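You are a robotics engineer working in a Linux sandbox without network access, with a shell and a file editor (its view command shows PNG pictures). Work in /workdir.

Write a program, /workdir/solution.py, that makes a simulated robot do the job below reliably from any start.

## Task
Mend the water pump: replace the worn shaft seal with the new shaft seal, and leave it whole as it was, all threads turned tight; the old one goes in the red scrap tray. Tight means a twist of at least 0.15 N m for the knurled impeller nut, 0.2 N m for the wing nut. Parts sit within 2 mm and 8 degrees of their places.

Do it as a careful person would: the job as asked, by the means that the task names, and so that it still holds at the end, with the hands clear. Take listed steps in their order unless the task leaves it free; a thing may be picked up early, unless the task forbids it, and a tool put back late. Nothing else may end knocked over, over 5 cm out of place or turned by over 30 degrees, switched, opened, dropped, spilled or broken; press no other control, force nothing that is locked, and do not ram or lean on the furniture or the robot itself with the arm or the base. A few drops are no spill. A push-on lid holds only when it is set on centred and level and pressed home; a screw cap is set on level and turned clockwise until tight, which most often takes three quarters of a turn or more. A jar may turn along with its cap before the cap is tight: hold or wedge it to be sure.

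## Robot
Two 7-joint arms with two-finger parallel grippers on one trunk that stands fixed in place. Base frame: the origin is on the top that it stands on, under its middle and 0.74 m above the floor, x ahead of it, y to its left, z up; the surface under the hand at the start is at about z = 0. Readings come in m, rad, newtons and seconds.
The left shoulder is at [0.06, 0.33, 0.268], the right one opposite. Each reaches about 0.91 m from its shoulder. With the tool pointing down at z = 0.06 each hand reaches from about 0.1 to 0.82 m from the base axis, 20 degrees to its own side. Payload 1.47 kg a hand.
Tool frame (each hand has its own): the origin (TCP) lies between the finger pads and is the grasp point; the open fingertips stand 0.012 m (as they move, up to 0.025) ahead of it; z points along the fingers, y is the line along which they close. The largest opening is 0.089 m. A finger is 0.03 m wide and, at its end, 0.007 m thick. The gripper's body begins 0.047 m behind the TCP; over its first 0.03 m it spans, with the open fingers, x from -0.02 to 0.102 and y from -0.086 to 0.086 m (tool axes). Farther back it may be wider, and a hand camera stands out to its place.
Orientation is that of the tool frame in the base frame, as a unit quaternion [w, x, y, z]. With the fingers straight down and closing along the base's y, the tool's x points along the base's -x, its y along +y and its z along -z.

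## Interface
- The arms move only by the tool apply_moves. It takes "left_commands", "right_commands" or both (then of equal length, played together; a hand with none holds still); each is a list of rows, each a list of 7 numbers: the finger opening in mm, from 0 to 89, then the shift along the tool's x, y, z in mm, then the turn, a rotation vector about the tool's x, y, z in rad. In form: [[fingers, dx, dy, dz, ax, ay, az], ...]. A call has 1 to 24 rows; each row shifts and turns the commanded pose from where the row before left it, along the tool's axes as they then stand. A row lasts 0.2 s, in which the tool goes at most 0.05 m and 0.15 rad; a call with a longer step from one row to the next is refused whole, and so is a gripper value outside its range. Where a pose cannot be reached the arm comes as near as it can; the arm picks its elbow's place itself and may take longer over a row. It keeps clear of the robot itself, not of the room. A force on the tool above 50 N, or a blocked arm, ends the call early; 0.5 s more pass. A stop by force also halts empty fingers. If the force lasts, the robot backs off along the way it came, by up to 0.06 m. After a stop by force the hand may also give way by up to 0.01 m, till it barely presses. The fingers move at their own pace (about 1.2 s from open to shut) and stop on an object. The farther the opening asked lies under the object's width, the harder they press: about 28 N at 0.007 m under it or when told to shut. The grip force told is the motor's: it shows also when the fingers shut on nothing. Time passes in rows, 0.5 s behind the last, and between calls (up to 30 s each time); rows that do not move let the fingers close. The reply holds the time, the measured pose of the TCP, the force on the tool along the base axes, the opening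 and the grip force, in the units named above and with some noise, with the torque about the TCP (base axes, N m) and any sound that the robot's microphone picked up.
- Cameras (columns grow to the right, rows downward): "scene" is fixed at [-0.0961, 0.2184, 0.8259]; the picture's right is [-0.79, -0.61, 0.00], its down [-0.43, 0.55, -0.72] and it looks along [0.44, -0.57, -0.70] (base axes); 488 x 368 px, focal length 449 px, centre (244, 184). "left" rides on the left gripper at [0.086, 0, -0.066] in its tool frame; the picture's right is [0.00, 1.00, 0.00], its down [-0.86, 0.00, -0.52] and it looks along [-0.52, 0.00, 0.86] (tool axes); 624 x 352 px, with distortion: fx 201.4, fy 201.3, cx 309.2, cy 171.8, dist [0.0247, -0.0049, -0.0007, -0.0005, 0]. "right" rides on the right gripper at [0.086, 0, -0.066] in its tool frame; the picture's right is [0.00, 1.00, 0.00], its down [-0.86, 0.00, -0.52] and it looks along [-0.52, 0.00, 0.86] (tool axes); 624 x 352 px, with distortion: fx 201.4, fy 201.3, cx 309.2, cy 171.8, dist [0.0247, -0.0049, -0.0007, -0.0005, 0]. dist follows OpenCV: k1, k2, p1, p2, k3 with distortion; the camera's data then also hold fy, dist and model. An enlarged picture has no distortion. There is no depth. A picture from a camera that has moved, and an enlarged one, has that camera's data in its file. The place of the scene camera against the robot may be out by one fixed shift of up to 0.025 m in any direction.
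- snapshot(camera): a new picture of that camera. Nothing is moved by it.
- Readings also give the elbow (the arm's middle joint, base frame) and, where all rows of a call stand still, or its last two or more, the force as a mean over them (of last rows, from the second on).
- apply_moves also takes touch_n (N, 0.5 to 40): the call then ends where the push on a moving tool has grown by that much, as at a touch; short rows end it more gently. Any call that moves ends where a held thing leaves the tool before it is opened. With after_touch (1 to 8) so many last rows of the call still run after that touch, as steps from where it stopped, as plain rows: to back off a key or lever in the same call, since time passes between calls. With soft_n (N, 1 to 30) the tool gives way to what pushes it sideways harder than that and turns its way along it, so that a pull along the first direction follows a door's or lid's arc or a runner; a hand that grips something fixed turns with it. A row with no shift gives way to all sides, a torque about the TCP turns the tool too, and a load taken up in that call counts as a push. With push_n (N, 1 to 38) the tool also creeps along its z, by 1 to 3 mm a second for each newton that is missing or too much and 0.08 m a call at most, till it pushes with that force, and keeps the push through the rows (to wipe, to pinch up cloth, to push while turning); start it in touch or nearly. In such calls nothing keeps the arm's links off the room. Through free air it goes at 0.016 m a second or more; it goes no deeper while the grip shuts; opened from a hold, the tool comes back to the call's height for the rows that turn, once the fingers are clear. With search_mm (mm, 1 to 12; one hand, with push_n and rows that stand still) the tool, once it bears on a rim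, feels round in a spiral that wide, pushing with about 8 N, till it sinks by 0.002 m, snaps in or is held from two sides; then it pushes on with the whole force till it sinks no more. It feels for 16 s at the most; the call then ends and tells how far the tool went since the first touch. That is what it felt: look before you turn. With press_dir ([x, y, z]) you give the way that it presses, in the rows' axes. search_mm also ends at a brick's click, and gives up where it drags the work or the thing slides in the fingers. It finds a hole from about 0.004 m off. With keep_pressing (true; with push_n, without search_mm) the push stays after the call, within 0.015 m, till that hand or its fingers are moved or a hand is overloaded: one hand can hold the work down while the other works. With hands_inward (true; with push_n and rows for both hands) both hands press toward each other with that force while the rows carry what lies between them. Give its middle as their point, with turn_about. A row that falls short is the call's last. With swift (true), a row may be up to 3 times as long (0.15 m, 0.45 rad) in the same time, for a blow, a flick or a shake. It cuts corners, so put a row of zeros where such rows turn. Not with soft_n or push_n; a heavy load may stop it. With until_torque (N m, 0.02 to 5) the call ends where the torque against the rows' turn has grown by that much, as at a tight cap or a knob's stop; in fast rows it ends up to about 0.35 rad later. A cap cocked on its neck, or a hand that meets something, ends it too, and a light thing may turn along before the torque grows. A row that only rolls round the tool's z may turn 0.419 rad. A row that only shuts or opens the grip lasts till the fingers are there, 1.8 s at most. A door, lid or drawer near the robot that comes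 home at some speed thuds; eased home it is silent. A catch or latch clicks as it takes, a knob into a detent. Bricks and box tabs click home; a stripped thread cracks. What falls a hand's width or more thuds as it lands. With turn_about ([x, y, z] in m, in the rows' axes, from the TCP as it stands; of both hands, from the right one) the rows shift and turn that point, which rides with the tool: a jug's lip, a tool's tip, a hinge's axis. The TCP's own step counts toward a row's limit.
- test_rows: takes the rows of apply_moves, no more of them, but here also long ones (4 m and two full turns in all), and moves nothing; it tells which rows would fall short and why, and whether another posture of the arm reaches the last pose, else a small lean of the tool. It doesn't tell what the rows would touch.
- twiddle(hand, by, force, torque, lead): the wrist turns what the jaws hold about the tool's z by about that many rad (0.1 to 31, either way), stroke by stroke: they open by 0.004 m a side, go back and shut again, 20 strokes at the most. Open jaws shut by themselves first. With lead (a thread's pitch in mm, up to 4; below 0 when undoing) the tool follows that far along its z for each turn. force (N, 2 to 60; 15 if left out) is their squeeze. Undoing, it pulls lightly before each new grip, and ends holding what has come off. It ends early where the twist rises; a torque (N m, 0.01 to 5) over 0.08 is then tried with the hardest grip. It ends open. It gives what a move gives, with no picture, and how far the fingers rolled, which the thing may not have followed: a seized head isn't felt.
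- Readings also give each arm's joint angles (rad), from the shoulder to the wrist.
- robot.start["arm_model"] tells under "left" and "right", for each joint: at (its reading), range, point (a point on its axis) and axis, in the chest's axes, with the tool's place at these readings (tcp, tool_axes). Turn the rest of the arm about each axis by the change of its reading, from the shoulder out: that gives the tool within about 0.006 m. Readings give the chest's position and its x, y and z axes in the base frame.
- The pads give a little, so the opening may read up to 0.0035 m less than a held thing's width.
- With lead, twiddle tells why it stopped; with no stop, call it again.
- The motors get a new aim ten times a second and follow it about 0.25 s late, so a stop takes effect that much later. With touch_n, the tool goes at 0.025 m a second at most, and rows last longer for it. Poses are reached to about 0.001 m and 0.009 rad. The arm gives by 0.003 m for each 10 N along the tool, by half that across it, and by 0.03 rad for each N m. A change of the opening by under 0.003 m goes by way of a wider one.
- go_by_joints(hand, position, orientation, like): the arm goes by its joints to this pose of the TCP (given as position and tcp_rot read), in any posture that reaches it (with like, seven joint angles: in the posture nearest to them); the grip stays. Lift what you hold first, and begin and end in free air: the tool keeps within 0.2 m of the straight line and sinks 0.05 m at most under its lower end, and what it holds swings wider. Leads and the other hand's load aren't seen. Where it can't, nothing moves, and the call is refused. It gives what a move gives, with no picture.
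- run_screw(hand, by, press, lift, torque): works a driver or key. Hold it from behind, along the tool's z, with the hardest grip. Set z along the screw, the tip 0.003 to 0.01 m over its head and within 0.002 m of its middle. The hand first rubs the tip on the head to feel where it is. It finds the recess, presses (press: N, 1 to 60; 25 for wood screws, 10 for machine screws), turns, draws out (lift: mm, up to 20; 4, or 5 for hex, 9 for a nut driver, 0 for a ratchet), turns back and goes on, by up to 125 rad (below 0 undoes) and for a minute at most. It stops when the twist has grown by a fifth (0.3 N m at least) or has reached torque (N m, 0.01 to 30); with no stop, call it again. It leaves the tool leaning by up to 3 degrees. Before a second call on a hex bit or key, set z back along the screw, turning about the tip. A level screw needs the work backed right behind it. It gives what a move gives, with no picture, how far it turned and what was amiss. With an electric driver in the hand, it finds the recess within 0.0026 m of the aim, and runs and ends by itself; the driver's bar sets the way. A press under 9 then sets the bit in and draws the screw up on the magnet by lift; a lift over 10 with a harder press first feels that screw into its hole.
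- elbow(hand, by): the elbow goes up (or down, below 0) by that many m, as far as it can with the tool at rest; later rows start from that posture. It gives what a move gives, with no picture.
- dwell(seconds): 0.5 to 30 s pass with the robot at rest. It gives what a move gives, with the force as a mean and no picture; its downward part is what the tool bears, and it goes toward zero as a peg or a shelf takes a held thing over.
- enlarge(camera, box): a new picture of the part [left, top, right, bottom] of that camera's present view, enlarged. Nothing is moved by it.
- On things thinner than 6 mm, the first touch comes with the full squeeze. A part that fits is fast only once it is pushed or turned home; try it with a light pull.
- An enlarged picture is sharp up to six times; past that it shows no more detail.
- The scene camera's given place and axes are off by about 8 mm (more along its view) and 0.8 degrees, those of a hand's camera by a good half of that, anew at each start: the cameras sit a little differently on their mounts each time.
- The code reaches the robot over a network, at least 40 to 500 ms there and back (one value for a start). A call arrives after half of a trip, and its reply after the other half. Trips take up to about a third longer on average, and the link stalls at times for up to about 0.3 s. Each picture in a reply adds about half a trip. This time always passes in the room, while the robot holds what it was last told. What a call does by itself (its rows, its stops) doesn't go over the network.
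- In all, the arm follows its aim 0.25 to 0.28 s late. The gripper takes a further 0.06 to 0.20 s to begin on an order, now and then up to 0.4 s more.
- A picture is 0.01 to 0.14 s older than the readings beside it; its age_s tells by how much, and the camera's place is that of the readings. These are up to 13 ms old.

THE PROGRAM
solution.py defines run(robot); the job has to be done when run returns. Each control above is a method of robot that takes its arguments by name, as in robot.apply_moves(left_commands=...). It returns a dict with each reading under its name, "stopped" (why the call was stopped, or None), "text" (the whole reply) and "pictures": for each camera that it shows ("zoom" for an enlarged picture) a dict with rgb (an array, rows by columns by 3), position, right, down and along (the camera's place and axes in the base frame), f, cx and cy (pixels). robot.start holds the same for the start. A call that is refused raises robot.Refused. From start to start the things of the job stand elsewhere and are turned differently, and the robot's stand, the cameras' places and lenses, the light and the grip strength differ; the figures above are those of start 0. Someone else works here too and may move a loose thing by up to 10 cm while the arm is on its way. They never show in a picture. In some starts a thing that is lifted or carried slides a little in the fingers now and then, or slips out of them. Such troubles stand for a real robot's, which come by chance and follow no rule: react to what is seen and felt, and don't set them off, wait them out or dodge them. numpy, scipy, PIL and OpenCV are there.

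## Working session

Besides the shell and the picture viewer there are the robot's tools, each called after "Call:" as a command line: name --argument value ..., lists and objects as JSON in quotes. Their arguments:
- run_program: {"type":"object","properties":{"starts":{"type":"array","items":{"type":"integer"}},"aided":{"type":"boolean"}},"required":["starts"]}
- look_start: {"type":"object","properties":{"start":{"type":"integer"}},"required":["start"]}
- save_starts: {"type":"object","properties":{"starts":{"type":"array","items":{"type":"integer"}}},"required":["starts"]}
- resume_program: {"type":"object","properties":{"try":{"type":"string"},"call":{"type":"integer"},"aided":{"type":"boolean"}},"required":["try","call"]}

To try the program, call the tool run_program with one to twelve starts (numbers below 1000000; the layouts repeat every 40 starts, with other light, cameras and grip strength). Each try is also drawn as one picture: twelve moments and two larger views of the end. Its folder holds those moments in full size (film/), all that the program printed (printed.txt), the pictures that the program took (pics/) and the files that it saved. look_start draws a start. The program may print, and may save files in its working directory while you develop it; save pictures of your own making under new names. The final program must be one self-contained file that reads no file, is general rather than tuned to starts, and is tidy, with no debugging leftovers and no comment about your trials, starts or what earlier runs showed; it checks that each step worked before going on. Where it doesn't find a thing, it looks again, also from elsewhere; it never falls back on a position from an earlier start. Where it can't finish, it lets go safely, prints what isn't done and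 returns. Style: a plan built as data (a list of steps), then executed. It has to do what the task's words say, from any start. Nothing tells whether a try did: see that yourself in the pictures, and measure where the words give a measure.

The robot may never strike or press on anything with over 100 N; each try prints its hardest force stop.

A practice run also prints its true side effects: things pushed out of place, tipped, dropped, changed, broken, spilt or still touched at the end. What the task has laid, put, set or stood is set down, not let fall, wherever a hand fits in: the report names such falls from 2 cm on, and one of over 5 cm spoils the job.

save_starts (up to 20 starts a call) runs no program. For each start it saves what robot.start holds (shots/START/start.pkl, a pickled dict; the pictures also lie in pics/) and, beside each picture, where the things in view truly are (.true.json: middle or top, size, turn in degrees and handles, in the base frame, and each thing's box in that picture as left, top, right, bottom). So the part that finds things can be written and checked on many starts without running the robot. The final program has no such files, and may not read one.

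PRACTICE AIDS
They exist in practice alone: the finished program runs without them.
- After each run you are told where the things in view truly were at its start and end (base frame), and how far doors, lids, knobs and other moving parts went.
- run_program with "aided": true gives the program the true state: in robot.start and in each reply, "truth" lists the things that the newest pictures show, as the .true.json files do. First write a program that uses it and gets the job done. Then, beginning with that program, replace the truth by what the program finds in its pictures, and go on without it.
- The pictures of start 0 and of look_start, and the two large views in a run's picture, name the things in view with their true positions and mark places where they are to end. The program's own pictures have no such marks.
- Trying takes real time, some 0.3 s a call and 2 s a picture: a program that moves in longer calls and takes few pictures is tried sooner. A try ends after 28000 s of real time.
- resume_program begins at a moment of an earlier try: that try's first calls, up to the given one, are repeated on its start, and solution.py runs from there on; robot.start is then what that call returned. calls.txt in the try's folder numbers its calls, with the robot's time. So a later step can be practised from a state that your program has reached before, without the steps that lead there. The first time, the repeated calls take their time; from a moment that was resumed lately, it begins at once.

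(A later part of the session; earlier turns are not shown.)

```bash
cd /workdir && cat -n src/f_job.py | sed -n 1,310p
```

```text
     1	
     2	
     3	# ---------------------------------------------------------------- the job
     4	
     5	WIDE_HEIGHT, HOVER = 0.33, 0.045
     6	LEAST_GAP = 1.5                 # of fingers that hold something
     7	TWISTS = np.arange(-2.25, 2.3, 0.25)
     8	TILTS = np.radians([0, 7, 13, 18, 24, 30, -12, -25, -35, -44])
     9	STEEP_TILTS = np.radians([-60, -52, -44, -35, -25, -12, 0, 12, 20, 26, 32])
    10	PAD_SPOTS = ((0.0, 0.005), (0.005, 0.003), (0.010, 0.002))      # toward the lower corner of a pad, and back from its tip
    11	
    12	
    13	class Job:
    14	    """The skills that the plan is made of. Each goes on from the state that the parts are in."""
    15	
    16	    def __init__(self, robot):
    17	        self.arm, self.spare_arm = Arm(robot, "right"), Arm(robot, "left")
    18	        self.bench = Bench([self.arm.shoulder, self.spare_arm.shoulder])
    19	        self.home = Stance(self.arm.shoulder + [0.24, 0.18, WIDE_HEIGHT + 0.02], 0.0)
    20	        self.hold = None
    21	        self.chosen, self.shunned = [], []      # the last stance that was picked, and those that have led to trouble
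    22	        self.tried = []                         # where a fallen part was sought in vain
    23	
    24	    def follow(self, name, skills):
    25	        """Use the skill that a part's state calls for, until it is in a state that calls for none."""
    26	        part = self.bench.parts[name]
    27	        for _ in range(12):
    28	            if part.state not in skills:
    29	                return
    30	            self.straighten()
    31	            skills[part.state](self, part)
    32	        raise Trouble(f"the {name} does not get to its place")
    33	
    34	    # -------- getting about
    35	
    36	    def tool_points(self):
    37	        return self.hold.points(round(self.arm.gap)) if self.hold else hand_points(self.arm.opening)
    38	
    39	    def route(self, goal):
    40	        """The stances to go through: straight there if that is clear, else up, across and down; across without a steep tilt."""
    41	        start = self.arm.stance
    42	        steep = [end for end in (start, goal) if abs(end.tilt) > 0.45 and not start.resembles(goal)]
    43	        corners = [start, *[Stance(end.place, end.yaw, np.clip(end.tilt, -0.25, 0.25)) for end in steep], goal]
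    44	        way = [start] + [step for a, b in zip(corners, corners[1:]) for step in self.arm.way(a, b, 0.02)]
    45	        lacking = self.bench.lacking(way, self.tool_points(), 0.02)
    46	        if lacking.max() > 0:
    47	            height = max(stance.place[2] + max(lack, 0.0) for stance, lack in zip(way, lacking))
    48	            corners = [start, *[corner.level(height) for corner in corners], goal]
    49	        return [corner for corner in corners if not (corner.equals(start) or corner.equals(goal))] + [goal]
    50	
    51	    def can_travel(self, goal, *onward):
    52	        corners = [self.arm.stance, *self.route(goal), *onward]
    53	        ways = [self.arm.way(a, b) for a, b in zip(corners, corners[1:])]
    54	        return self.arm.reaches([step for way in ways for step in way[::-(len(way) // 4 + 1)][::-1]])
    55	
    56	    def travel(self, goal):
    57	        *corners, goal = self.route(goal)
    58	        for corner in corners:
    59	            self.arm.go(corner, rest=0)
    60	            self.check_hold()
    61	        self.arm.go(goal, step=0.035)
    62	        self.check_hold()
    63	
    64	    def straighten(self):
    65	        """Take the empty hand home and the arm into its first posture, if steep tilts have swung the elbow aside."""
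    66	        if not self.hold and abs(self.arm.read("joint angles")[2]) > 1.7:
    67	            self.travel(self.home.higher(0.05))
    68	            self.arm.unfold(self.home.higher(0.05))
    69	
    70	    def best_stance(self, options, points, without=None):
    71	        """Of (stance, cost) options the one that is in reach and leaves most room for its cost, or None.
    72	
    73	        Stances like those that have led to trouble cost more.
    74	        """
    75	        options = [(stance, cost + sum(stance.resembles(other) for other in self.shunned))
    76	                   for stance, cost in options if self.arm.spans(stance)]
    77	        ranked = []
    78	        for first in range(0, len(options), 100):
    79	            stances, costs = zip(*options[first:first + 100])
    80	            room = self.bench.room(stances, points, without)
    81	            ranked += [(cost - 250 * free, stance) for stance, cost, free in zip(stances, costs, room) if free > 0]
    82	        for _, stance in sorted(ranked, key=lambda option: option[0])[:30]:
    83	            if self.can_travel(stance.higher(HOVER), stance):
    84	                self.chosen = [stance]
    85	                return stance
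    86	        return None
    87	
    88	    def overlook(self, point, height, ahead=0.0, twist=0.0):
    89	        """Stand over a point, or so that it lies some way toward the camera; as near to that as the arm gets."""
    90	        arm = self.arm
    91	        places = [(at(point, height) - ahead * heading(arm.facing(point, turn)), turn)
    92	                  for turn in sorted(TWISTS, key=lambda turn: abs(turn - twist))]
    93	        stances = [stance for stance in (Stance(place, arm.facing(place, turn)) for place, turn in places) if arm.spans(stance)][:5]
    94	        radius = np.clip(apart(point, arm.shoulder), NEAREST + 0.03, FARTHEST - 0.05)
    95	        for azimuth in (arm.facing(point), 0.8 * arm.facing(point)):
    96	            stances.append(Stance(at(arm.shoulder + radius * heading(azimuth), height), azimuth - twist))
    97	        for stance in stances:
    98	            stance = stance.higher(max(self.bench.lacking([stance], self.tool_points(), 0.015)[0], 0.0))
    99	            if self.can_travel(stance):
   100	                return self.travel(stance)
   101	        raise Trouble("the hand does not get where it has to look")
   102	
   103	    # -------- finding things
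   104	
   105	    def make_room(self):
   106	        """Take the left arm out of the way and bring the right one over the table."""
   107	        spare = self.spare_arm
   108	        aside = spare.shoulder + [0.26, 0.15, 0.42]
   109	        if apart(spare.tcp, aside) > 0.02:
   110	            spare.send(spare.rows([Stance(place, spare.stance.yaw) for place in (at(spare.tcp, aside[2]), aside)]))
   111	        self.arm.unfold(self.home)
   112	
   113	    def wide_views(self, place, shifts):
   114	        """Views of the whole table from high up, from several sides of a place."""
   115	        for shift in shifts:
   116	            point = at(place[:2] + shift, 0.0)
   117	            self.overlook(point, WIDE_HEIGHT, twist=self.arm.facing(point))
   118	            yield self.arm.snapshot()
   119	
   120	    def surroundings(self, place):
   121	        """A place, and then those round it that the hand can stand over."""
   122	        yield at(place, 0.0)
   123	        for angle in np.arange(6) * PI / 3:
   124	            middle = np.maximum(at(place, 0.0) + 0.2 * heading(angle), [self.arm.shoulder[0] + 0.06, -np.inf, 0.0])
   125	            if self.bench.workable(middle) and self.bench.others[self.bench.grid.index(middle)] < 0.2:
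   126	                yield middle
   127	
   128	    def near_views(self, middle, z):
   129	        """Enlarged views of what lies round a place, from three sides."""
   130	        for twist in (0.0, 1.5, -1.5):
   131	            self.overlook(middle, 0.27, 0.02, twist)
   132	            yield self.arm.zoom(at(middle, z), 0.13)
   133	
   134	    def find_pump(self):
   135	        """Find the closed pump, and measure on it how the camera sits on the hand."""
   136	        middle = at(self.arm.tcp, 0.0)
   137	        self.arm.send(self.arm.still())
   138	        views = chain([self.arm.snapshot()], self.wide_views(middle, ((0.04, 0.2), (-0.08, 0.1), (0.04, -0.2))))
   139	        for view, turn in zip(views, (0.0, 0.45, -0.45, 0.2)):
   140	            for place in likely_places(view, pump_rims(True), middle, 0.35, blue=True, count=1):
   141	                if self.measure_pump(place, turn):
   142	                    return
   143	        raise Trouble("the pump is not to be seen")
   144	
   145	    def measure_pump(self, axis, turn):
   146	        arm, views = self.arm, []
   147	        arm.opening = 60
   148	        for height, twist in ((0.26, -1.8), (0.18, -1.8), (0.18, 0.0), (0.18, 1.8), (0.26, 1.8)):
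   149	            self.overlook(axis, height, twist=twist + turn)
   150	            views.append(arm.zoom(at(axis, 0.12), 0.02 + 0.22 * height))
   151	            if len(views) == 1:
   152	                axis, match = best_place(views[0], pump_rims(True), axis, 0.03, 0.0012)
   153	                if match < 0.25:
   154	                    return False
   155	        sightings = [(view, pump_rims(True), (0.0, 0.0)) for view in views]
   156	        axis, _ = fit_mount(sightings, arm.mount, axis, 0.0, (0.0012, 0.0005))
   157	        hub = raised(HUB_RIMS, HUB_SEAT)
   158	        yaw, _ = best_yaw(views, on_studs(outline_of(hub)), axis, 0.0, blur=0.0008)
   159	        for side in (1, -1):
   160	            stud = placed(np.array([0, side * STUD_SPAN, STUD_TOP]), axis, yaw)
   161	            self.overlook(stud, 0.18, twist=0.6 * side)
   162	            views.append(arm.zoom(stud, 0.03))
   163	            sightings += [(view, hub, (0.0, side * STUD_SPAN)) for view in (views[-1], views[0], views[4])]
   164	        axis, yaw = fit_mount(sightings, arm.mount, axis, yaw, (0.0003,))
   165	        axis, yaw, matches = refine_mount(views, arm.mount, axis, yaw)
   166	        if min(matches[:5]) < 0.3:
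   167	            arm.mount.error = np.zeros(6)
   168	            return False
   169	        self.bench.pump, self.bench.pump_yaw = axis, outlet_side(views[:5], axis, yaw)
   170	        return True
   171	
   172	    def survey(self):
   173	        """Find the tray and the new seal, and see where the table is free."""
   174	        bench, seal, views = self.bench, self.bench.parts["new seal"], []
   175	        for view in self.wide_views(bench.pump, ((0.12, -0.2), (0.08, -0.02), (-0.04, 0.15), (0.12, 0.22))):
   176	            views.append(view)
   177	            if bench.tray is None:
   178	                bench.tray, bench.tray_yaw = see_tray(view, bench.pump, 0.45) or (None, 0.0)
   179	            if seal.state == "lost":
   180	                self.pick_out(seal, view, bench.pump, 0.4)
   181	        if bench.tray is None:
   182	            self.find_tray(bench.pump)
   183	        bench.chart(views)
   184	        if seal.state == "lost":
   185	            seal.place = bench.pump
   186	            self.search(seal)
   187	
   188	    def spot(self, part, near, reach):
   189	        """Look closely for a part that stands upright near a foot point, and note where it stands."""
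   190	        found = see_part(self.arm.zoom(near + [0, 0, part.height / 2], min(part.radius, 0.045) + reach + 0.006), part, near, reach)
   191	        if found:
   192	            part.place, part.yaw = found
   193	        return bool(found)
   194	
   195	    def pick_out(self, part, view, middle, reach):
   196	        """Look closer at the places where a part seems to stand on the table, until one of them shows it."""
   197	        for place in likely_places(view, part.rims, middle, reach, blue=part.hue[1] > 0.3):
   198	            if self.bench.heights(place, 0.004, part) == 0 and self.spot(part, place, 0.006):
   199	                part.state = "table"
   200	                return True
   201	        return False
   202	
   203	    def pick_out_on_pump(self, part):
   204	        """See whether a part has dropped over its shaft or studs."""
   205	        for part.rise in (THREAD, 0.0) if part.stroke else (0.0,):
   206	            seat = self.bench.seat(part)
   207	            if apart(self.arm.tcp, seat) < 0.13 and self.spot(part, seat, 0.004) and apart(part.place, seat) < 0.0012:
   208	                part.state = "loose"
   209	                return True
   210	        return False
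   211	
   212	    def search(self, part):
   213	        """Find a part that is not where it was, however it lies."""
   214	        poses, part.tumbled = [], True
   215	        for middle in self.surroundings(part.place):
   216	            views = []
   217	            for view in self.near_views(middle, 0.05):
   218	                views.append(view)
   219	                if self.pick_out(part, view, middle, 0.13) or self.pick_out_on_pump(part):
   220	                    return
   221	            for match, place, turn in see_lying(views, part, middle, 0.14, lambda points: self.bench.may_rest(part, points)):
   222	                if match > 0.75 * GOOD_MATCH:
   223	                    poses.append((match * 0.8 ** sum(apart(place, tried) < 0.01 for tried in self.tried), place, turn))
   224	            if any(trust > GOOD_MATCH for trust, _, _ in poses):
   225	                break
   226	        if not poses:
   227	            raise Trouble(f"the {part.name} is not to be seen")
   228	        self.bench.note(part, *max(poses, key=lambda pose: pose[0])[1:])
   229	
   230	    def pump_stands(self):
   231	        """See from where the hand is that the pump stands where it stood."""
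   232	        bench = self.bench
   233	        axis = see_pump(self.arm.zoom(at(bench.pump, 0.11), 0.06), bench.closed, bench.pump, 0.008)
   234	        return axis is not None and apart(axis, bench.pump) < 0.002
   235	
   236	    def find_pump_again(self):
   237	        """Measure the pump's place anew from two sides. Tells whether it was seen."""
   238	        bench = self.bench
   239	        for view in self.near_views(bench.pump, 0.1):
   240	            for place in likely_places(view, pump_rims(bench.closed), bench.pump, 0.13, count=1):
   241	                views, axes = [], []
   242	                for twist in (-1.2, 1.2):
   243	                    self.overlook(place, 0.2, 0.05 if self.hold else 0.0, twist)
   244	                    views.append(self.arm.zoom(at(place, 0.11), 0.075))
   245	                    axes.append(see_pump(views[-1], bench.closed, place, 0.012))
   246	                if all(axis is not None for axis in axes) and apart(*axes) < 0.002:
   247	                    bench.pump = np.mean(axes, 0)
   248	                    bench.pump_yaw = see_pump_yaw(views, bench.closed, bench.pump)
   249	                    return True
   250	        return False
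   251	
   252	    def find_tray(self, near):
   253	        for middle in self.surroundings(near):
   254	            self.overlook(middle, WIDE_HEIGHT, 0.02)
   255	            found = see_tray(self.arm.snapshot(), middle, 0.25)
   256	            if found:
   257	                self.bench.tray, self.bench.tray_yaw = found
   258	                return
   259	        raise Trouble("the red tray is not to be seen")
   260	
   261	    def go_to_tray(self):
   262	        """Go over the tray, wherever it stands now, and measure it from there."""
   263	        bench = self.bench
   264	        for _ in range(3):
   265	            self.overlook(bench.tray, 0.2, 0.03)
   266	            before, found = bench.tray, see_tray(self.arm.zoom(at(bench.tray, 0.02), 0.1), bench.tray, 0.15)
   267	            if found:
   268	                bench.tray, bench.tray_yaw = found
   269	            else:
   270	                self.find_tray(before)
   271	            if apart(bench.tray, before) < 0.015:
   272	                return
   273	        raise Trouble("the red tray does not stay where it is seen")
   274	
   275	    # -------- taking hold and letting go
   276	
   277	    @property
   278	    def holding(self):
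   279	        return self.hold is not None and self.arm.gap > LEAST_GAP
   280	
   281	    def check_hold(self):
   282	        if self.hold and not self.holding:
   283	            raise Trouble(f"the {self.hold.part.name} has left the fingers")
   284	
   285	    def close_on(self, part, stance, square=True):
   286	        """Come down over a part and shut the fingers on it."""
   287	        arm = self.arm
   288	        arm.go(stance.higher(0.02), step=0.03)
   289	        arm.settle(stance.higher(0.02))
   290	        if arm.go(stance, step=0.005, rest=0, touch_n=6) and arm.tcp[2] > stance.place[2] + 0.002:
   291	            raise Trouble(f"the fingers met something over the {part.name}")
   292	        self.shut(part, stance, square)
   293	        foot = arm.tool.inv().apply(part.place - arm.tcp) * [1, 0, 1]
   294	        self.hold = Hold(part, foot, part.yaw - stance.yaw, stance.tilt, square and stance.tilt == 0 and abs(foot[0]) < 0.003)
   295	
   296	    def shut(self, part, stance, square=True):
   297	        """Shut the fingers and check that they have the part: by its width, if it stands square."""
   298	        self.arm.settle(stance, opening=0)
   299	        if self.arm.gap < LEAST_GAP or (square and abs(self.arm.gap - part.width) > 0.1 * part.width + 1.5):
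   300	            raise Trouble(f"the fingers did not get the {part.name}")
   301	
   302	    def lift(self, part, by):
   303	        """Raise the gripped part straight up, without forcing it."""
   304	        part.state = "hand"
   305	        if self.arm.go(self.arm.stance.higher(by), step=0.005, touch_n=14):
   306	            raise Trouble(f"the {part.name} sticks")
   307	        self.check_hold()
   308	
   309	    def let_go(self, state, foot):
   310	        """Open the fingers and rise clear of the part that they held."""
```

```bash
cd /workdir && cat -n src/f_job.py | sed -n 311,620p
```

```text
   311	        part = self.hold.part
   312	        part.state, part.place, part.yaw = state, foot, self.arm.stance.yaw + self.hold.turn
   313	        part.axis = self.arm.tool.apply(self.hold.axes.apply(UPRIGHT))
   314	        self.hold = None
   315	        self.arm.open(part.opening)
   316	        self.arm.go(self.arm.stance.higher(HOVER), step=0.02)
   317	
   318	    def upright_grips(self, part, shares=(0.0,)):
   319	        """The ways to take an upright part, each with its cost; shares tell how much of the usual depth they may give up."""
   320	        ahead, tips = self.arm.facing(part.place), fingertips(part.width)
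   321	        yaws = [nearest(part.yaw, ahead, PI) + turn for turn in (0, PI, -PI)] if part.flat else ahead - TWISTS
   322	        usual = part.height + tips - part.grip
   323	        for tilt, along, share in product(TILTS, (0.0, -0.005, 0.005, -0.009, 0.009), shares):
   324	            depth = usual * (1 - share) - 0.015 * abs(np.sin(tilt)) + along * np.sin(tilt)
   325	            cost = 2.5 * abs(tilt) + 1.0 * (tilt != 0 or along != 0) + 12000 * along ** 2 + 2.5 * (1 - depth / usual)
   326	            for yaw in yaws if depth > 0.0028 else ():
   327	                stance = Stance(part.place, yaw, tilt)
   328	                stance.place = part.place + [0, 0, part.height - depth] - stance.tool.apply([along, 0, tips])
   329	                yield stance, cost + 0.3 * abs(ahead - yaw)
   330	
   331	    def best_upright_grip(self, part):
   332	        points = hand_points(part.opening)
   333	        return (self.best_stance(self.upright_grips(part), points, part)
   334	                or self.best_stance(self.upright_grips(part, (0.25, 0.45, 0.65)), points, part))
   335	
   336	    def righting_grips(self, part):
   337	        """The ways to take a part that leans or lies on its side; they cost less the better tilting the hand stands it up."""
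   338	        waist, small = part.place + part.axis * part.waist, part.radius < 0.02
   339	        ahead, way = self.arm.facing(waist), np.arctan2(part.axis[1], part.axis[0])
   340	        for turn in np.arange(-12, 13, 1 if small else 6) * PI / 6:
   341	            yaw = nearest(way, ahead, PI) + turn
   342	            lean, sideways = part.lean(yaw), np.arcsin(abs(part.axis @ heading(yaw + PI / 2)))
   343	            for tilt, (along, deep) in product(STEEP_TILTS, PAD_SPOTS) if small else [(lean, PAD_SPOTS[0])]:
   344	                stance = Stance(waist, yaw, tilt)
   345	                stance.place = waist - stance.tool.apply([np.sign(tilt) * along, 0, fingertips(part.width) - deep])
   346	                left = abs(tilt - lean - np.clip(tilt - lean, STEEP_TILTS[0], STEEP_TILTS[-1]))
   347	                yield stance, 6 * min(left + 2 * sideways, max(np.arccos(part.axis[2]), 1.6)) + abs(tilt) + 150 * along + 2 * abs(np.sin(2 * turn))
   348	
   349	    def pick_up(self, part):
   350	        """Take a part that stands on the table, if it is still there when the hand gets there."""
   351	        self.arm.opening = part.opening
   352	        stance = self.best_upright_grip(part)
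   353	        if stance is None:
   354	            part.state = "lost"
   355	            raise Trouble(f"there is no room to take the {part.name}")
   356	        self.travel(stance.higher(HOVER))
   357	        place, yaw = part.place, part.yaw
   358	        if not self.spot(part, place, 0.008):
   359	            part.state = "lost"
   360	        elif part.chamfer and part.tumbled and not shows_chamfer(self.arm.zoom(part.place + UPRIGHT * part.height, 0.025), part):
   361	            part.state, part.place, part.axis = "fallen", part.place + UPRIGHT * part.height, -UPRIGHT
   362	        elif apart(place, part.place) < 0.003 and abs(part.yaw - yaw) < 0.15:
   363	            turn = part.yaw - yaw if part.flat else 0.0
   364	            self.close_on(part, Stance(stance.place + part.place - place, stance.yaw + turn, stance.tilt))
   365	            self.lift(part, HOVER)
   366	
   367	    def pick_up_fallen(self, part):
   368	        """Take a part as it was seen to lie."""
   369	        part.state, self.arm.opening = "lost", part.opening
   370	        self.tried.append(part.place + part.axis * part.height / 2)
   371	        if part.axis is UPRIGHT:
   372	            stance = self.best_upright_grip(part)
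   373	        else:
   374	            stance = self.best_stance(self.righting_grips(part), hand_points(part.opening))
   375	        if stance is None:
   376	            raise Trouble(f"there is no room to take the {part.name}")
   377	        self.travel(stance.higher(HOVER))
   378	        self.close_on(part, stance, square=False)
   379	        self.hold.tilt -= part.lean(stance.yaw)
   380	        self.lift(part, HOVER)
   381	        self.tried.clear()
   382	
   383	    def set_down(self, stance, state):
   384	        """Bring the held part down until it stands, let it go, and see that it is there."""
   385	        arm, hold = self.arm, self.hold
   386	        self.travel(stance.higher(0.02))
   387	        arm.settle(stance.higher(0.02))
   388	        if not arm.go(stance.higher(0.008), step=0.005, rest=0, touch_n=3):
   389	            arm.go(stance.higher(-0.012), step=0.002, rest=0, touch_n=2.5)
   390	        self.check_hold()
   391	        self.let_go(state, at(arm.tcp + arm.tool.apply(hold.foot), TRAY_FLOOR if state == "tray" else 0.0))
   392	        if not self.spot(hold.part, hold.part.place, 0.012):
   393	            hold.part.state = "lost"
   394	
   395	    def park(self, part):
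   396	        """Stand the held part on a free place of the table, as upright as the hand can turn it."""
   397	        hold = self.hold
   398	        tilts = {np.clip(hold.tilt, STEEP_TILTS[k], STEEP_TILTS[-1 - k]) for k in range(3)}
   399	        places = islice(self.bench.free_places(part), 8)
   400	        for place in sorted(places, key=lambda place: sum(apart(place, stance.place) < 0.02 for stance in self.shunned) > 1):
   401	            options = [(hold.standing(place, self.arm.facing(place, twist), tilt), 0.4 * abs(twist) + 8 * abs(tilt - hold.tilt))
   402	                       for twist, tilt in product(TWISTS, tilts)]
   403	            stance = self.best_stance(options, hold.points(part.opening))
   404	            if stance:
   405	                return self.set_down(stance, "table")
   406	        raise Trouble(f"there is no free place for the {part.name}")
   407	
   408	    def lay_in_tray(self, part):
   409	        arm, bench, hold = self.arm, self.bench, self.hold
   410	        if not hold.square:
   411	            return self.park(part)
   412	        self.go_to_tray()
   413	        spots = [(placed(np.array([x, y, TRAY_FLOOR]), bench.tray, bench.tray_yaw), np.hypot(x, y))
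   414	                 for x, y in product((0.0, 0.014, -0.014), (0.0, 0.012, -0.012, 0.02, -0.02))]
   415	        yaws = nearest(bench.tray_yaw, arm.facing(bench.tray), PI / 2) + np.arange(-2, 3) * PI / 4
   416	        options = [(hold.standing(spot + [0, 0, rise], yaw, tilt), 30 * off + 0.3 * abs(arm.facing(spot) - yaw) + 300 * rise + 8 * tilt)
   417	                   for (spot, off), yaw, rise, tilt in product(spots, yaws, (0.0, 0.008), TILTS[:4])]
   418	        stance = self.best_stance(options, hold.points(part.opening))
   419	        if stance is None:
   420	            raise Trouble("there is no room for the hand in the tray")
   421	        self.set_down(stance, "tray")
   422	
   423	    # -------- on the pump
   424	
   425	    def see_on_pump(self, part, twist, within):
   426	        """See from just over it that a part is where it should be on the pump, which may have moved; if not, it is lost."""
   427	        for again in (False, True):
   428	            if again:
   429	                self.find_pump_again()
   430	            seat, turn = self.bench.seat(part), twist - again * np.copysign(0.8, twist)
   431	            self.travel(Stance(at(seat, max(seat[2] + part.grip + 0.032, 0.16)), self.arm.facing(seat, turn)))
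   432	            found = self.spot(part, seat, 0.005) and apart(part.place, seat) < within
   433	            part.place = seat
   434	            if found:
   435	                return True
   436	        part.state = "lost"
   437	        return False
   438	
   439	    def grip_on_pump(self, part, twist):
   440	        """Shut the fingers on a part that sits on the pump, with the wrist at or near a twist. Tells whether it was there."""
   441	        arm = self.arm
   442	        arm.opening = part.opening
   443	        if not self.see_on_pump(part, twist, 0.0025):
   444	            return False
   445	        if part.flat:
   446	            twist = nearest(arm.facing(part.place) - part.yaw, np.sign(twist) * (MOST_TWIST - PI / 2), PI)
   447	        else:
   448	            part.yaw = self.bench.pump_yaw
   449	        self.close_on(part, Stance(part.place + [0, 0, part.grip], arm.facing(part.place, twist)))
   450	        return True
   451	
   452	    def square_twist(self):
   453	        """The least twist at which the fingers close along the line of the studs."""
   454	        return nearest(self.arm.facing(self.bench.pump) - self.bench.pump_yaw, 0.0, PI)
   455	
   456	    def regrip(self, nut, turn):
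   457	        """Open the fingers, turn the wrist back, and take the nut again."""
   458	        arm, hold, self.hold = self.arm, self.hold, None
   459	        arm.opening = nut.opening
   460	        arm.send(arm.still() + (arm.rolling(turn) if turn else []))
   461	        self.shut(nut, Stance(self.bench.seat(nut) + [0, 0, nut.grip], arm.stance.yaw))
   462	        self.hold = Hold(nut, UPRIGHT * nut.grip, hold.turn)
   463	
   464	    def turn(self, nut, angle, step=MOST_ROLL, **options):
   465	        """Turn the gripped nut, counter-clockwise for a positive angle, and keep count."""
   466	        before = self.arm.stance.yaw
   467	        stopped = self.arm.send(self.arm.rolling(angle, step), **options)
   468	        nut.rise = np.clip(nut.rise + (self.arm.stance.yaw - before) / (2 * PI) * PITCH, 0.0, THREAD)
   469	        self.check_hold()
   470	        return stopped
   471	
   472	    def comes_off(self, pull):
   473	        """Pull lightly at the gripped nut, and tell whether it comes along."""
   474	        before = self.arm.tcp[2]
   475	        self.arm.send(self.arm.still(3), push_n=pull, press_dir=UP)
   476	        self.check_hold()
   477	        return self.arm.tcp[2] > before + 0.004
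   478	
   479	    def unscrew(self, nut):
   480	        arm = self.arm
   481	        for _ in range(int(2.5 * THREAD / PITCH * 2 * PI / nut.stroke)):
   482	            before = arm.tcp[2]
   483	            self.turn(nut, arm.twist + nut.stroke / 2, push_n=3, press_dir=UP)
   484	            if arm.tcp[2] > before + 0.006 or (nut.rise > THREAD - 0.4 * PITCH and self.comes_off(4)):
   485	                return
   486	            self.regrip(nut, -nut.stroke)
   487	        raise Trouble(f"the {nut.name} does not come off")
   488	
   489	    def lift_off(self, part):
   490	        """Take a part off the pump."""
   491	        if self.grip_on_pump(part, part.stroke / 2 or self.square_twist()):
   492	            if part.stroke:
   493	                self.unscrew(part)
   494	            self.lift(part, max(part.guide + 0.012 + part.grip - self.arm.stance.place[2], 0.002))
   495	
   496	    def seated(self):
   497	        """The stance in which the held part sits on the pump."""
   498	        arm, hold, seat = self.arm, self.hold, self.bench.seat(self.hold.part)
   499	        if hold.part.stroke:
   500	            return hold.stance(seat, arm.facing(seat, -hold.part.stroke / 2))
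   501	        yaw = nearest(self.bench.pump_yaw - hold.turn, arm.facing(seat))
   502	        return hold.stance(seat, yaw if abs(arm.facing(seat) - yaw) < 2.2 else nearest(yaw, arm.facing(seat), PI))
   503	
   504	    def insert(self, part):
   505	        """Lower the held part over its shaft or studs, feeling for them if need be."""
   506	        arm, bench = self.arm, self.bench
   507	        if not self.hold.square:
   508	            return self.park(part)
   509	        part.rise = THREAD if part.stroke else 0.0
   510	        self.overlook(bench.pump, 0.2, 0.05, arm.facing(bench.pump) - self.seated().yaw)
   511	        if not (self.pump_stands() or self.find_pump_again()):
   512	            raise Trouble("the pump is not to be seen")
   513	        seated = self.seated()
   514	        over, home = seated.higher(part.guide + 0.005 - bench.seat(part)[2]), seated.place[2]
   515	        self.travel(over.higher(0.012))
   516	        arm.settle(over.higher(0.012))
   517	        if not arm.go(over, step=0.005, rest=0, touch_n=3):
   518	            arm.settle(over)
   519	            arm.go(seated.higher(-0.004), step=0.004, rest=0, touch_n=3)
   520	        for _ in range(1 if part.stroke else 3):
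   521	            if not part.stroke and arm.tcp[2] > home + 0.0012:
   522	                arm.go(arm.stance.level(home - 0.004), step=0.003, rest=0, touch_n=8)
   523	            self.check_hold()
   524	            if arm.tcp[2] > home + 0.0015:
   525	                arm.send(arm.still(8), push_n=5 if part.stroke else 10, search_mm=4)
   526	        self.check_hold()
   527	        if arm.tcp[2] > home + 0.002:
   528	            raise Trouble(f"the {part.name} does not go on")
   529	        self.hold.foot = arm.tool.inv().apply(bench.seat(part) - arm.tcp)
   530	        part.state = "loose"
   531	
   532	    def check_thread(self, nut):
   533	        if self.comes_off(3):
   534	            nut.state, nut.tumbled = "hand", True
   535	            raise Trouble(f"the {nut.name} has not caught its thread")
   536	
   537	    def start_thread(self, nut):
   538	        """Give a nut its first turn about its own axis, and feel that the thread has taken."""
   539	        arm, seat, start = self.arm, self.bench.seat(nut), self.arm.stance.yaw
   540	        angle = min(PI, nut.stroke / 2 - arm.twist)
   541	        yaws = np.linspace(start, start - angle, MOST_ROWS + 1)[1:]
   542	        arm.send(arm.rows([self.hold.stance(seat, yaw).level(arm.aim[0][2]) for yaw in yaws]), push_n=4)
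   543	        self.check_thread(nut)
   544	        nut.rise -= angle / (2 * PI) * PITCH
   545	        self.regrip(nut, PI)
   546	
   547	    def screw_down(self, nut):
   548	        """Run a nut down its thread and tighten it."""
   549	        arm = self.arm
   550	        if nut.rise > THREAD - 0.3 * PITCH:
   551	            self.start_thread(nut)
   552	        for _ in range(int(3 * THREAD / PITCH * 2 * PI / nut.stroke)):
   553	            if nut.stroke / 2 - arm.twist < 0.3:
   554	                self.regrip(nut, nut.stroke)
   555	            left, free = nut.stroke / 2 - arm.twist, (nut.rise / PITCH - 0.15) * 2 * PI
   556	            if free > 0.3:
   557	                stopped = self.turn(nut, -min(left, free), push_n=3, until_torque=0.14)
   558	            else:
   559	                stopped = self.turn(nut, -min(left, 2.5), 0.11, push_n=3, until_torque=0.12)
   560	            if stopped and self.tighten(nut):
   561	                return
   562	            if nut.rise == 0:
   563	                self.check_thread(nut)
   564	        raise Trouble(f"the {nut.name} does not get tight")
   565	
   566	    def tighten(self, nut):
   567	        """Turn a nut slowly from a fresh grip, and tell whether it was felt to take its twist."""
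   568	        for torque in nut.torques:
   569	            self.regrip(nut, (PI if nut.flat else 2.0) if self.arm.twist > 0.9 else 0.0)
   570	            if self.turn(nut, -0.9, 0.04, until_torque=torque):
   571	                return True
   572	        return False
   573	
   574	    def secure(self, part):
   575	        """Screw down or press home a part that is over its shaft or studs, let it go, and see that it sits."""
   576	        if not self.hold:
   577	            if part.rise and not part.stroke:
   578	                return self.lift_off(part)
   579	            if not self.grip_on_pump(part, -part.stroke / 2 or self.square_twist()):
   580	                return
   581	        if part.stroke:
   582	            self.screw_down(part)
   583	        else:
   584	            self.arm.send(self.arm.still(6), push_n=14)
   585	        part.rise = 0.0
   586	        self.let_go("loose", self.bench.seat(part))
   587	        if self.see_on_pump(part, self.arm.twist, 0.0015):
   588	            part.state = "pump"
   589	
   590	    # -------- the end, and trouble
   591	
   592	    def stand_back(self):
   593	        self.overlook(self.bench.pump + [0.0, -0.1, 0.0], WIDE_HEIGHT)
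   594	
   595	    def recover(self):
   596	        """After trouble: leave the hand empty and in free air, and note what became of its part."""
   597	        arm, hold = self.arm, self.hold
   598	        self.shunned, self.chosen = self.shunned + self.chosen, []
   599	        arm.aim_here()
   600	        arm.send(arm.still())
   601	        if hold and hold.part.state == "hand":
   602	            if self.holding and not arm.go(arm.stance.higher(0.03), step=0.005, touch_n=9) and self.holding:
   603	                return self.park(hold.part)
   604	            hold.part.state, hold.part.place, hold.part.yaw = "lost", at(arm.tcp, 0.0), arm.stance.yaw + hold.turn
   605	        self.hold = None
   606	        arm.open(hold.part.opening if hold else max(arm.opening, min(round(arm.gap) + 10, 89), 30))
   607	        if arm.tcp[2] < 0.25:
   608	            arm.go(arm.stance.higher(HOVER), step=0.02)
```

```bash
cd /workdir && ls runs | tail -40 | tr '\n' ' '; echo; grep -n "TROUBLE" runs/024_start32/log.txt | head; awk '/> unscrew/{c++} c==2' runs/024_start32/log.txt | head -90 | cut -c1-230
```

```text
021_start13 021_start15 021_start17 021_start22 021_start27 021_start31 021_start34 021_start36 021_start38 021_start4 021_start6 022_start10 022_start11 022_start12 022_start14 022_start16 022_start18 022_start19 022_start2 022_start20 022_start5 023_start13 023_start21 023_start23 023_start24 023_start25 023_start36 024_start1 024_start11 024_start12 024_start14 024_start2 024_start26 024_start28 024_start32 024_start37 024_start5 024_start61 024_start8 025_start32 
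103: 161.5      !! TROUBLE stopped in row 7 (right hand): the held thing left the tool; the commanded pose is now the measured one
136: 195.5      !! TROUBLE stopped in row 6 (right hand): the held thing left the tool; the commanded pose is now the measured one
169: 230.4      !! TROUBLE stopped in row 8 (right hand): the held thing left the tool; the commanded pose is now the measured one
202: 264.8      !! TROUBLE stopped in row 6 (right hand): the held thing left the tool; the commanded pose is now the measured one
235: 298.9      !! TROUBLE stopped in row 7 (right hand): the held thing left the tool; the commanded pose is now the measured one
268: 332.6      !! TROUBLE stopped in row 7 (right hand): the held thing left the tool; the commanded pose is now the measured one
 193.5    > unscrew first wing nut
 195.5        #89 apply 8 push_=3 p [245.1, -103.1, 160.4] y66 l0.7 F [-0.7, -0.2, -0.6] T -0.02 w0.1 g22 J3 0.2 J7 -0.4 stopped in row 6 : the held thing left the tool; 
 195.5      !! TROUBLE stopped in row 6 (right hand): the held thing left the tool; the commanded pose is now the measured one
 195.5  > recover
 196.5     #90 apply 1  p [244.7, -103.3, 160.3] y66 l0.7 F [0.7, 1.3, 0.2] T 0.04 w0.1 g22 J3 0.2 J7 -0.4 
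 198.2     #91 apply 1  p [245.2, -103.8, 160.7] y66 l0.7 F [0.6, -0.6, -0.5] T -0.02 w43.0 g0 J3 0.2 J7 -0.4 
 199.7     #92 apply 4  p [243.2, -103.5, 205.7] y66 l0.3 F [-0.7, 0.5, 0.0] T 0.0 w43.0 g0 J3 0.2 J7 -0.4 
 199.7  > follow first wing nut dict
 199.7   > lift_off first wing nut
 199.7    > grip_on_pump first wing nut 1.571
 199.7     > see_on_pump first wing nut 1.571 0.003
 199.7      > travel S([243.5, -105.7, 183.5] y-39 t0)
 203.2         #93 apply 14  p [243.1, -107.2, 183.5] y-40 l0.3 F [-0.4, -0.2, -0.1] T -0.02 w43.8 g0 J3 0.6 J7 1.2 
 203.2      < spot first wing nut near [243.5, -105.7, 116.0] False [243.5, -105.7, 116.0] yaw -31.0 TRUE [235.0, -104.0, 126.0] foot 116 yaw -65.0 tilt 0  pic 19
 203.2      > find_pump_again
 203.2        > travel S([235.8, -180.2, 270.0] y40 t0)
 206.8           #95 apply 11  p [234.3, -180.1, 268.1] y41 l0.2 F [0.5, 0.4, 0.1] T -0.02 w43.2 g0 J3 0.1 J7 -0.1 
 206.8        > travel S([250.2, -164.0, 200.0] y113 t0)
 210.6           #97 apply 10  p [250.0, -164.2, 199.7] y113 l0.2 F [0.9, -0.7, -0.9] T 0.01 w43.2 g0 J3 -0.2 J7 -1.1 
 210.6        > travel S([250.2, -164.0, 200.0] y-30 t0)
 217.4           #99 apply 19  p [249.5, -163.9, 199.1] y-31 l0.2 F [1.2, 0.7, -0.5] T 0.01 w43.2 g0 J3 0.3 J7 1.0 
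 217.4      < find_pump_again True
 217.4      > travel S([235.4, -103.8, 183.5] y8 t0)
 221.2         #101 apply 6  p [235.4, -104.3, 182.8] y8 l0.3 F [-0.6, -0.1, 0.0] T 0.01 w43.2 g0 J3 0.3 J7 0.6 
 221.2      < spot first wing nut near [235.4, -103.8, 116.0] True [234.9, -103.8, 116.0] yaw -25.3 TRUE [235.0, -104.0, 126.0] foot 116 yaw -65.0 tilt 0 tint -0.11 match [0.46 0.99] pic 23
 221.2     < see_on_pump True
 221.2     > close_on first wing nut S([235.4, -103.8, 151.5] y-25 t0)
 223.6        #103 apply 6  p [234.7, -103.7, 171.4] y-26 l0.3 F [0.7, 0.8, -0.1] T -0.01 w43.2 g0 J3 0.5 J7 1.1 
 224.5        #104 apply 1  p [235.8, -104.5, 171.3] y-26 l0.3 F [-0.6, 0.4, -0.6] T 0.0 w43.2 g0 J3 0.5 J7 1.1 
 226.2        #105 apply 5 touch=6 p [235.2, -103.3, 151.8] y-25 l0.3 F [0.0, 0.9, 0.3] T 0.0 w43.2 g0 J3 0.5 J7 1.1 
 228.2        #106 apply 2  p [236.3, -104.3, 151.2] y-26 l0.3 F [0.7, 0.4, 0.0] T -0.02 w3.1 g25 J3 0.5 J7 1.1 
 228.2     < hold [-0.8, -0.0, 35.2] gap 3.1
 228.2    < grip_on_pump True
```

```bash
cd /workdir && sed -n 55,135p runs/024_start32/log.txt | cut -c1-210; echo ------; cat runs/025_start32/log.txt | cut -c1-200 | head -60
```

```text
  72.4        #37 apply 8 push_=3 p [253.1, -108.3, 146.9] y139 l0.2 F [3.8, -1.4, -4.4] T -0.01 w3.3 g25 J3 -0.2 J7 -1.5 
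  72.4     < turn 3.147 False turns 1.03
  76.1        #38 apply 9  p [252.4, -107.0, 148.0] y-41 l0.3 F [-0.6, -0.7, -0.3] T -0.02 w42.8 g0 J3 0.4 J7 1.4 
  78.3        #39 apply 2  p [253.0, -107.7, 146.8] y-41 l0.2 F [0.4, 1.4, -0.2] T -0.02 w3.2 g25 J3 0.4 J7 1.4 
  80.8        #40 apply 8 push_=3 p [253.2, -107.9, 147.2] y140 l0.3 F [3.3, -2.0, -3.4] T -0.06 w3.2 g25 J3 -0.2 J7 -1.5 
  80.8     < turn 3.136 False turns 1.53
  84.4        #41 apply 9  p [252.8, -108.0, 148.7] y-41 l0.2 F [1.3, -0.6, 0.5] T 0.0 w42.7 g0 J3 0.4 J7 1.4 
  86.3        #42 apply 2  p [253.0, -108.0, 146.1] y-40 l0.2 F [1.8, 1.8, -0.4] T -0.03 w3.2 g25 J3 0.4 J7 1.3 
  88.9        #43 apply 8 push_=3 p [252.7, -107.8, 147.0] y139 l0.2 F [3.6, 5.2, -4.1] T 0.02 w3.2 g26 J3 -0.2 J7 -1.5 
  88.9     < turn 3.132 False turns 2.03
  92.4        #44 apply 9  p [252.6, -107.5, 151.7] y-41 l0.2 F [-0.3, -0.2, -0.4] T 0.01 w43.0 g0 J3 0.4 J7 1.3 
  94.5        #45 apply 2  p [252.9, -107.5, 147.3] y-41 l0.1 F [2.1, 0.9, 0.4] T 0.0 w3.5 g25 J3 0.4 J7 1.3 
  97.1        #46 apply 8 push_=3 p [253.3, -107.9, 147.8] y140 l0.3 F [3.7, -0.3, -3.0] T 0.01 w3.5 g25 J3 -0.2 J7 -1.5 
  97.1     < turn 3.138 False turns 2.53
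 100.7        #47 apply 9  p [252.6, -108.6, 149.2] y-41 l0.3 F [-0.3, -0.5, 0.0] T -0.02 w42.7 g0 J3 0.5 J7 1.3 
 102.6        #48 apply 2  p [252.9, -108.0, 147.3] y-40 l0.3 F [0.5, 0.2, 0.7] T 0.02 w3.3 g25 J3 0.5 J7 1.3 
 105.2        #49 apply 8 push_=3 p [253.0, -107.7, 147.9] y140 l0.2 F [1.9, 2.0, -4.2] T -0.04 w3.3 g26 J3 -0.1 J7 -1.5 
 105.2     < turn 3.134 False turns 3.03
 108.7        #50 apply 9  p [252.9, -107.5, 150.4] y-41 l0.2 F [-0.5, -0.6, 0.2] T -0.04 w42.8 g0 J3 0.5 J7 1.3 
 110.5        #51 apply 2  p [253.4, -108.2, 147.9] y-40 l0.2 F [-1.1, -1.1, 0.6] T 0.05 w3.3 g25 J3 0.5 J7 1.3 
 113.0        #52 apply 8 push_=3 p [252.6, -107.8, 148.8] y140 l0.1 F [-0.9, 4.9, -4.4] T -0.02 w3.3 g25 J3 -0.1 J7 -1.5 
 113.0     < turn 3.134 False turns 3.53
 116.6        #53 apply 9  p [253.9, -107.8, 152.1] y-41 l0.1 F [-0.5, -1.1, -0.3] T 0.02 w42.9 g0 J3 0.5 J7 1.3 
 118.3        #54 apply 2  p [252.8, -108.1, 148.3] y-40 l0.3 F [1.7, 2.2, 0.1] T -0.04 w3.2 g25 J3 0.5 J7 1.3 
 121.1        #55 apply 8 push_=3 p [253.0, -108.1, 149.1] y139 l0.5 F [3.2, 2.7, -2.7] T -0.01 w3.2 g25 J3 -0.1 J7 -1.5 
 121.1     < turn 3.130 False turns 4.03
 124.8        #56 apply 9  p [252.9, -107.5, 150.5] y-41 l0.2 F [0.7, 0.4, 0.6] T -0.03 w42.8 g0 J3 0.5 J7 1.3 
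 126.8        #57 apply 2  p [252.8, -107.9, 149.7] y-41 l0.3 F [1.1, 2.8, -1.0] T -0.02 w3.1 g25 J3 0.5 J7 1.3 
 129.3        #58 apply 8 push_=3 p [253.2, -108.3, 150.2] y139 l0.2 F [2.6, 3.1, -0.7] T -0.04 w3.1 g26 J3 -0.1 J7 -1.5 
 129.3     < turn 3.140 False turns 4.53
 132.7        #59 apply 9  p [252.7, -108.7, 150.3] y-41 l0.3 F [-0.1, 0.6, 0.3] T -0.03 w42.8 g0 J3 0.5 J7 1.3 
 134.6        #60 apply 2  p [252.8, -107.8, 150.0] y-41 l0.4 F [-1.2, -0.3, -0.1] T -0.01 w3.3 g26 J3 0.6 J7 1.3 
 137.2        #61 apply 8 push_=3 p [252.7, -108.1, 150.7] y139 l0.4 F [1.2, 0.7, -2.9] T -0.04 w3.3 g25 J3 -0.1 J7 -1.5 
 137.2     < turn 3.140 False turns 5.03
 140.7        #62 apply 9  p [253.0, -107.9, 153.0] y-41 l0.5 F [0.3, -0.5, -0.3] T -0.02 w42.9 g0 J3 0.6 J7 1.3 
 142.6        #63 apply 2  p [253.3, -108.2, 150.5] y-40 l0.0 F [0.8, 0.4, 1.2] T 0.01 w3.6 g26 J3 0.6 J7 1.3 
 145.2        #64 apply 8 push_=3 p [252.8, -108.1, 151.2] y139 l0.3 F [0.9, 0.4, -2.9] T 0.02 w3.6 g25 J3 -0.1 J7 -1.6 
 145.2     < turn 3.138 False turns 5.53
 148.3        #65 apply 9  p [253.7, -108.1, 151.4] y-41 l0.4 F [0.5, -0.7, -0.5] T 0.02 w42.8 g0 J3 0.6 J7 1.3 
 150.2        #66 apply 2  p [252.5, -107.5, 151.5] y-40 l0.3 F [-1.6, -0.6, 0.0] T -0.03 w3.0 g25 J3 0.6 J7 1.3 
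 152.8        #67 apply 8 push_=3 p [253.1, -107.2, 155.0] y139 l0.3 F [0.4, -0.2, -0.9] T 0.01 w3.0 g25 J3 -0.0 J7 -1.5 
 152.8     < turn 3.136 False turns 6.00
 152.8     > comes_off 4
 154.2        #68 apply 3 push_=4 p [252.6, -107.9, 158.6] y140 l0.3 F [-0.1, 0.3, -0.4] T -0.04 w3.0 g25 J3 -0.0 J7 -1.6 
 154.2     < comes_off False
 157.3        #69 apply 9  p [253.9, -107.8, 158.8] y-41 l0.2 F [0.5, 0.1, -0.6] T -0.01 w42.6 g0 J3 0.6 J7 1.3 
 159.2        #70 apply 2  p [252.7, -108.0, 151.6] y-40 l0.3 F [1.3, 2.3, -0.5] T 0.0 w3.2 g26 J3 0.6 J7 1.2 
 161.5        #71 apply 8 push_=3 p [252.1, -108.0, 160.3] y81 l0.3 F [-1.3, 1.0, -0.1] T 0.0 w0.0 g18 J3 0.2 J7 -0.6 stopped in row 7 : the held thing left the tool; 
 161.5      !! TROUBLE stopped in row 7 (right hand): the held thing left the tool; the commanded pose is now the measured one
 161.5  > recover
 162.4     #72 apply 1  p [252.1, -108.0, 160.3] y81 l0.3 F [-0.4, 0.2, 0.5] T 0.02 w0.0 g18 J3 0.2 J7 -0.6 
 164.1     #73 apply 1  p [252.4, -107.5, 160.5] y81 l0.2 F [-0.1, -0.6, -0.8] T 0.0 w43.3 g0 J3 0.2 J7 -0.6 
 165.6     #74 apply 4  p [251.9, -106.2, 205.0] y81 l0.3 F [0.3, -0.2, 0.4] T 0.0 w43.3 g0 J3 0.1 J7 -0.6 
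 165.6  > follow first wing nut dict
 165.6   > lift_off first wing nut
 165.6    > grip_on_pump first wing nut 1.571
 165.6     > see_on_pump first wing nut 1.571 0.003
 165.6      > travel S([252.8, -108.0, 183.5] y-41 t0)
 169.8         #75 apply 17  p [252.7, -107.5, 183.8] y-41 l0.2 F [-0.1, -0.4, -0.8] T -0.01 w43.3 g0 J3 0.6 J7 1.2 
 169.8      < spot first wing nut near [252.8, -108.0, 116.0] False [252.8, -108.0, 110.0] yaw -49.9 TRUE [243.0, -106.0, 126.0] foot 116 yaw -72.0 tilt 0  pic 14
 169.8      > find_pump_again
 169.8        > travel S([237.5, -182.8, 270.0] y40 t0)
 173.3           #77 apply 11  p [236.9, -182.8, 270.0] y40 l0.3 F [-0.5, 0.4, 0.7] T 0.01 w43.3 g0 J3 0.1 J7 -0.1 
 173.3        > travel S([251.3, -167.6, 200.0] y112 t0)
 176.9           #79 apply 10  p [251.3, -167.5, 199.6] y112 l0.1 F [-1.0, 0.3, -0.7] T 0.04 w43.3 g0 J3 -0.2 J7 -1.1 
 176.9        > travel S([251.3, -167.6, 200.0] y-31 t0)
 182.8           #81 apply 19  p [249.8, -167.6, 198.7] y-31 l0.0 F [-0.5, -0.9, 0.6] T -0.01 w43.3 g0 J3 0.4 J7 1.0 
 182.8      < find_pump_again True
 182.8      > travel S([243.5, -105.7, 183.5] y7 t0)
 186.5         #83 apply 6  p [244.2, -106.1, 182.1] y7 l0.2 F [0.2, -0.7, -0.6] T 0.01 w43.3 g0 J3 0.4 J7 0.6 
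 186.5      < spot first wing nut near [243.5, -105.7, 116.0] True [243.0, -105.8, 116.0] yaw -31.0 TRUE [243.0, -106.0, 126.0] foot 116 yaw -72.0 tilt 0 tint -0.12 match [0.37 0.98] pic 18
 186.5     < see_on_pump True
 186.5     > close_on first wing nut S([243.5, -105.7, 151.5] y-31 t0)
 188.8        #85 apply 6  p [244.0, -106.6, 170.8] y-31 l0.2 F [0.0, 0.1, -1.5] T -0.04 w43.3 g0 J3 0.5 J7 1.1 
 189.7        #86 apply 1  p [243.6, -104.9, 170.9] y-31 l0.4 F [-0.5, 0.1, -0.3] T 0.0 w43.3 g0 J3 0.5 J7 1.1 
 191.5        #87 apply 5 touch=6 p [242.3, -104.5, 150.4] y-31 l0.4 F [0.4, 0.5, 0.0] T 0.0 w43.3 g0 J3 0.5 J7 1.1 
 193.5        #88 apply 2  p [243.6, -105.9, 151.4] y-32 l0.1 F [-2.1, -3.1, 0.1] T -0.03 w3.3 g25 J3 0.5 J7 1.1 
 193.5     < hold [-0.3, -0.0, 35.4] gap 3.3
 193.5    < grip_on_pump True
 193.5    > unscrew first wing nut
 195.5        #89 apply 8 push_=3 p [245.1, -103.1, 160.4] y66 l0.7 F [-0.7, -0.2, -0.6] T -0.02 w0.1 g22 J3 0.2 J7 -0.4 stopped in row 6 : the held thing left the tool; 
------cat: runs/025_start32/log.txt: No such file or directory
```

```bash
cd /workdir && ls runs/025_start32 | head; cat runs/025_start32/printed.txt | cut -c1-200 | head -50; cat solution.py | head -60
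```

```text
calls.txt
film
film.png
printed.txt
solution.py
still [ 252.3 -107.4  151.1] yaw -40 [0.8, 0.9, -0.3] [-0.03, -0.05, -0.03] w3.4 
ccw [ 251.8 -108.2  153.9] yaw -28 [0.1, -0.2, -0.5] [0.0, 0.0, 0.05] w3.4 
ccw [ 252.5 -107.6  157.9] yaw -16 [0.4, -0.5, -0.3] [0.02, 0.01, -0.01] w3.4 
ccw [ 252.  -108.2  160.7] yaw -4 [0.0, -0.5, 0.7] [-0.01, -0.03, -0.01] w3.4 
import numpy as np
def run(robot):
    def go(tag,rows,**k):
        r=robot.apply_moves(right_commands=rows,**k); w,x,y,z=r['right_tcp_rot']
        print(tag,np.round(np.array(r['right_position'])*1e3,1),'yaw %.0f'%np.degrees(2*np.arctan2(y,x)),r['right_force'],r['right_torque'],'w%.1f'%(r['right_finger_gap']*1e3),(r['stopped'] or '')[:60]); return r
    Z=[[0,0,0,0,0,0,0]]
    go('still',Z*2)
    for k in range(10):
        r=go('ccw',[[0,0,0,0,0,0,-.07]]*3,push_n=3,press_dir=[0,0,-1])
        if abs(r['right_torque'][2])>.25 or r['right_position'][2]>.158: break
    else: return
    if r['right_position'][2]>.158: return
    go('cw',[[0,0,0,0,0,0,.1]]*2)
    go('pull',Z*8,push_n=4,press_dir=[0,0,-1])
    go('cw',[[0,0,0,0,0,0,.2]]*5)
    go('pull',Z*4,push_n=4,press_dir=[0,0,-1])
    for k in range(10):
        r=go('ccw',[[0,0,0,0,0,0,-.07]]*3,push_n=3,press_dir=[0,0,-1])
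        if abs(r['right_torque'][2])>.25 or r['right_position'][2]>.158: break
```

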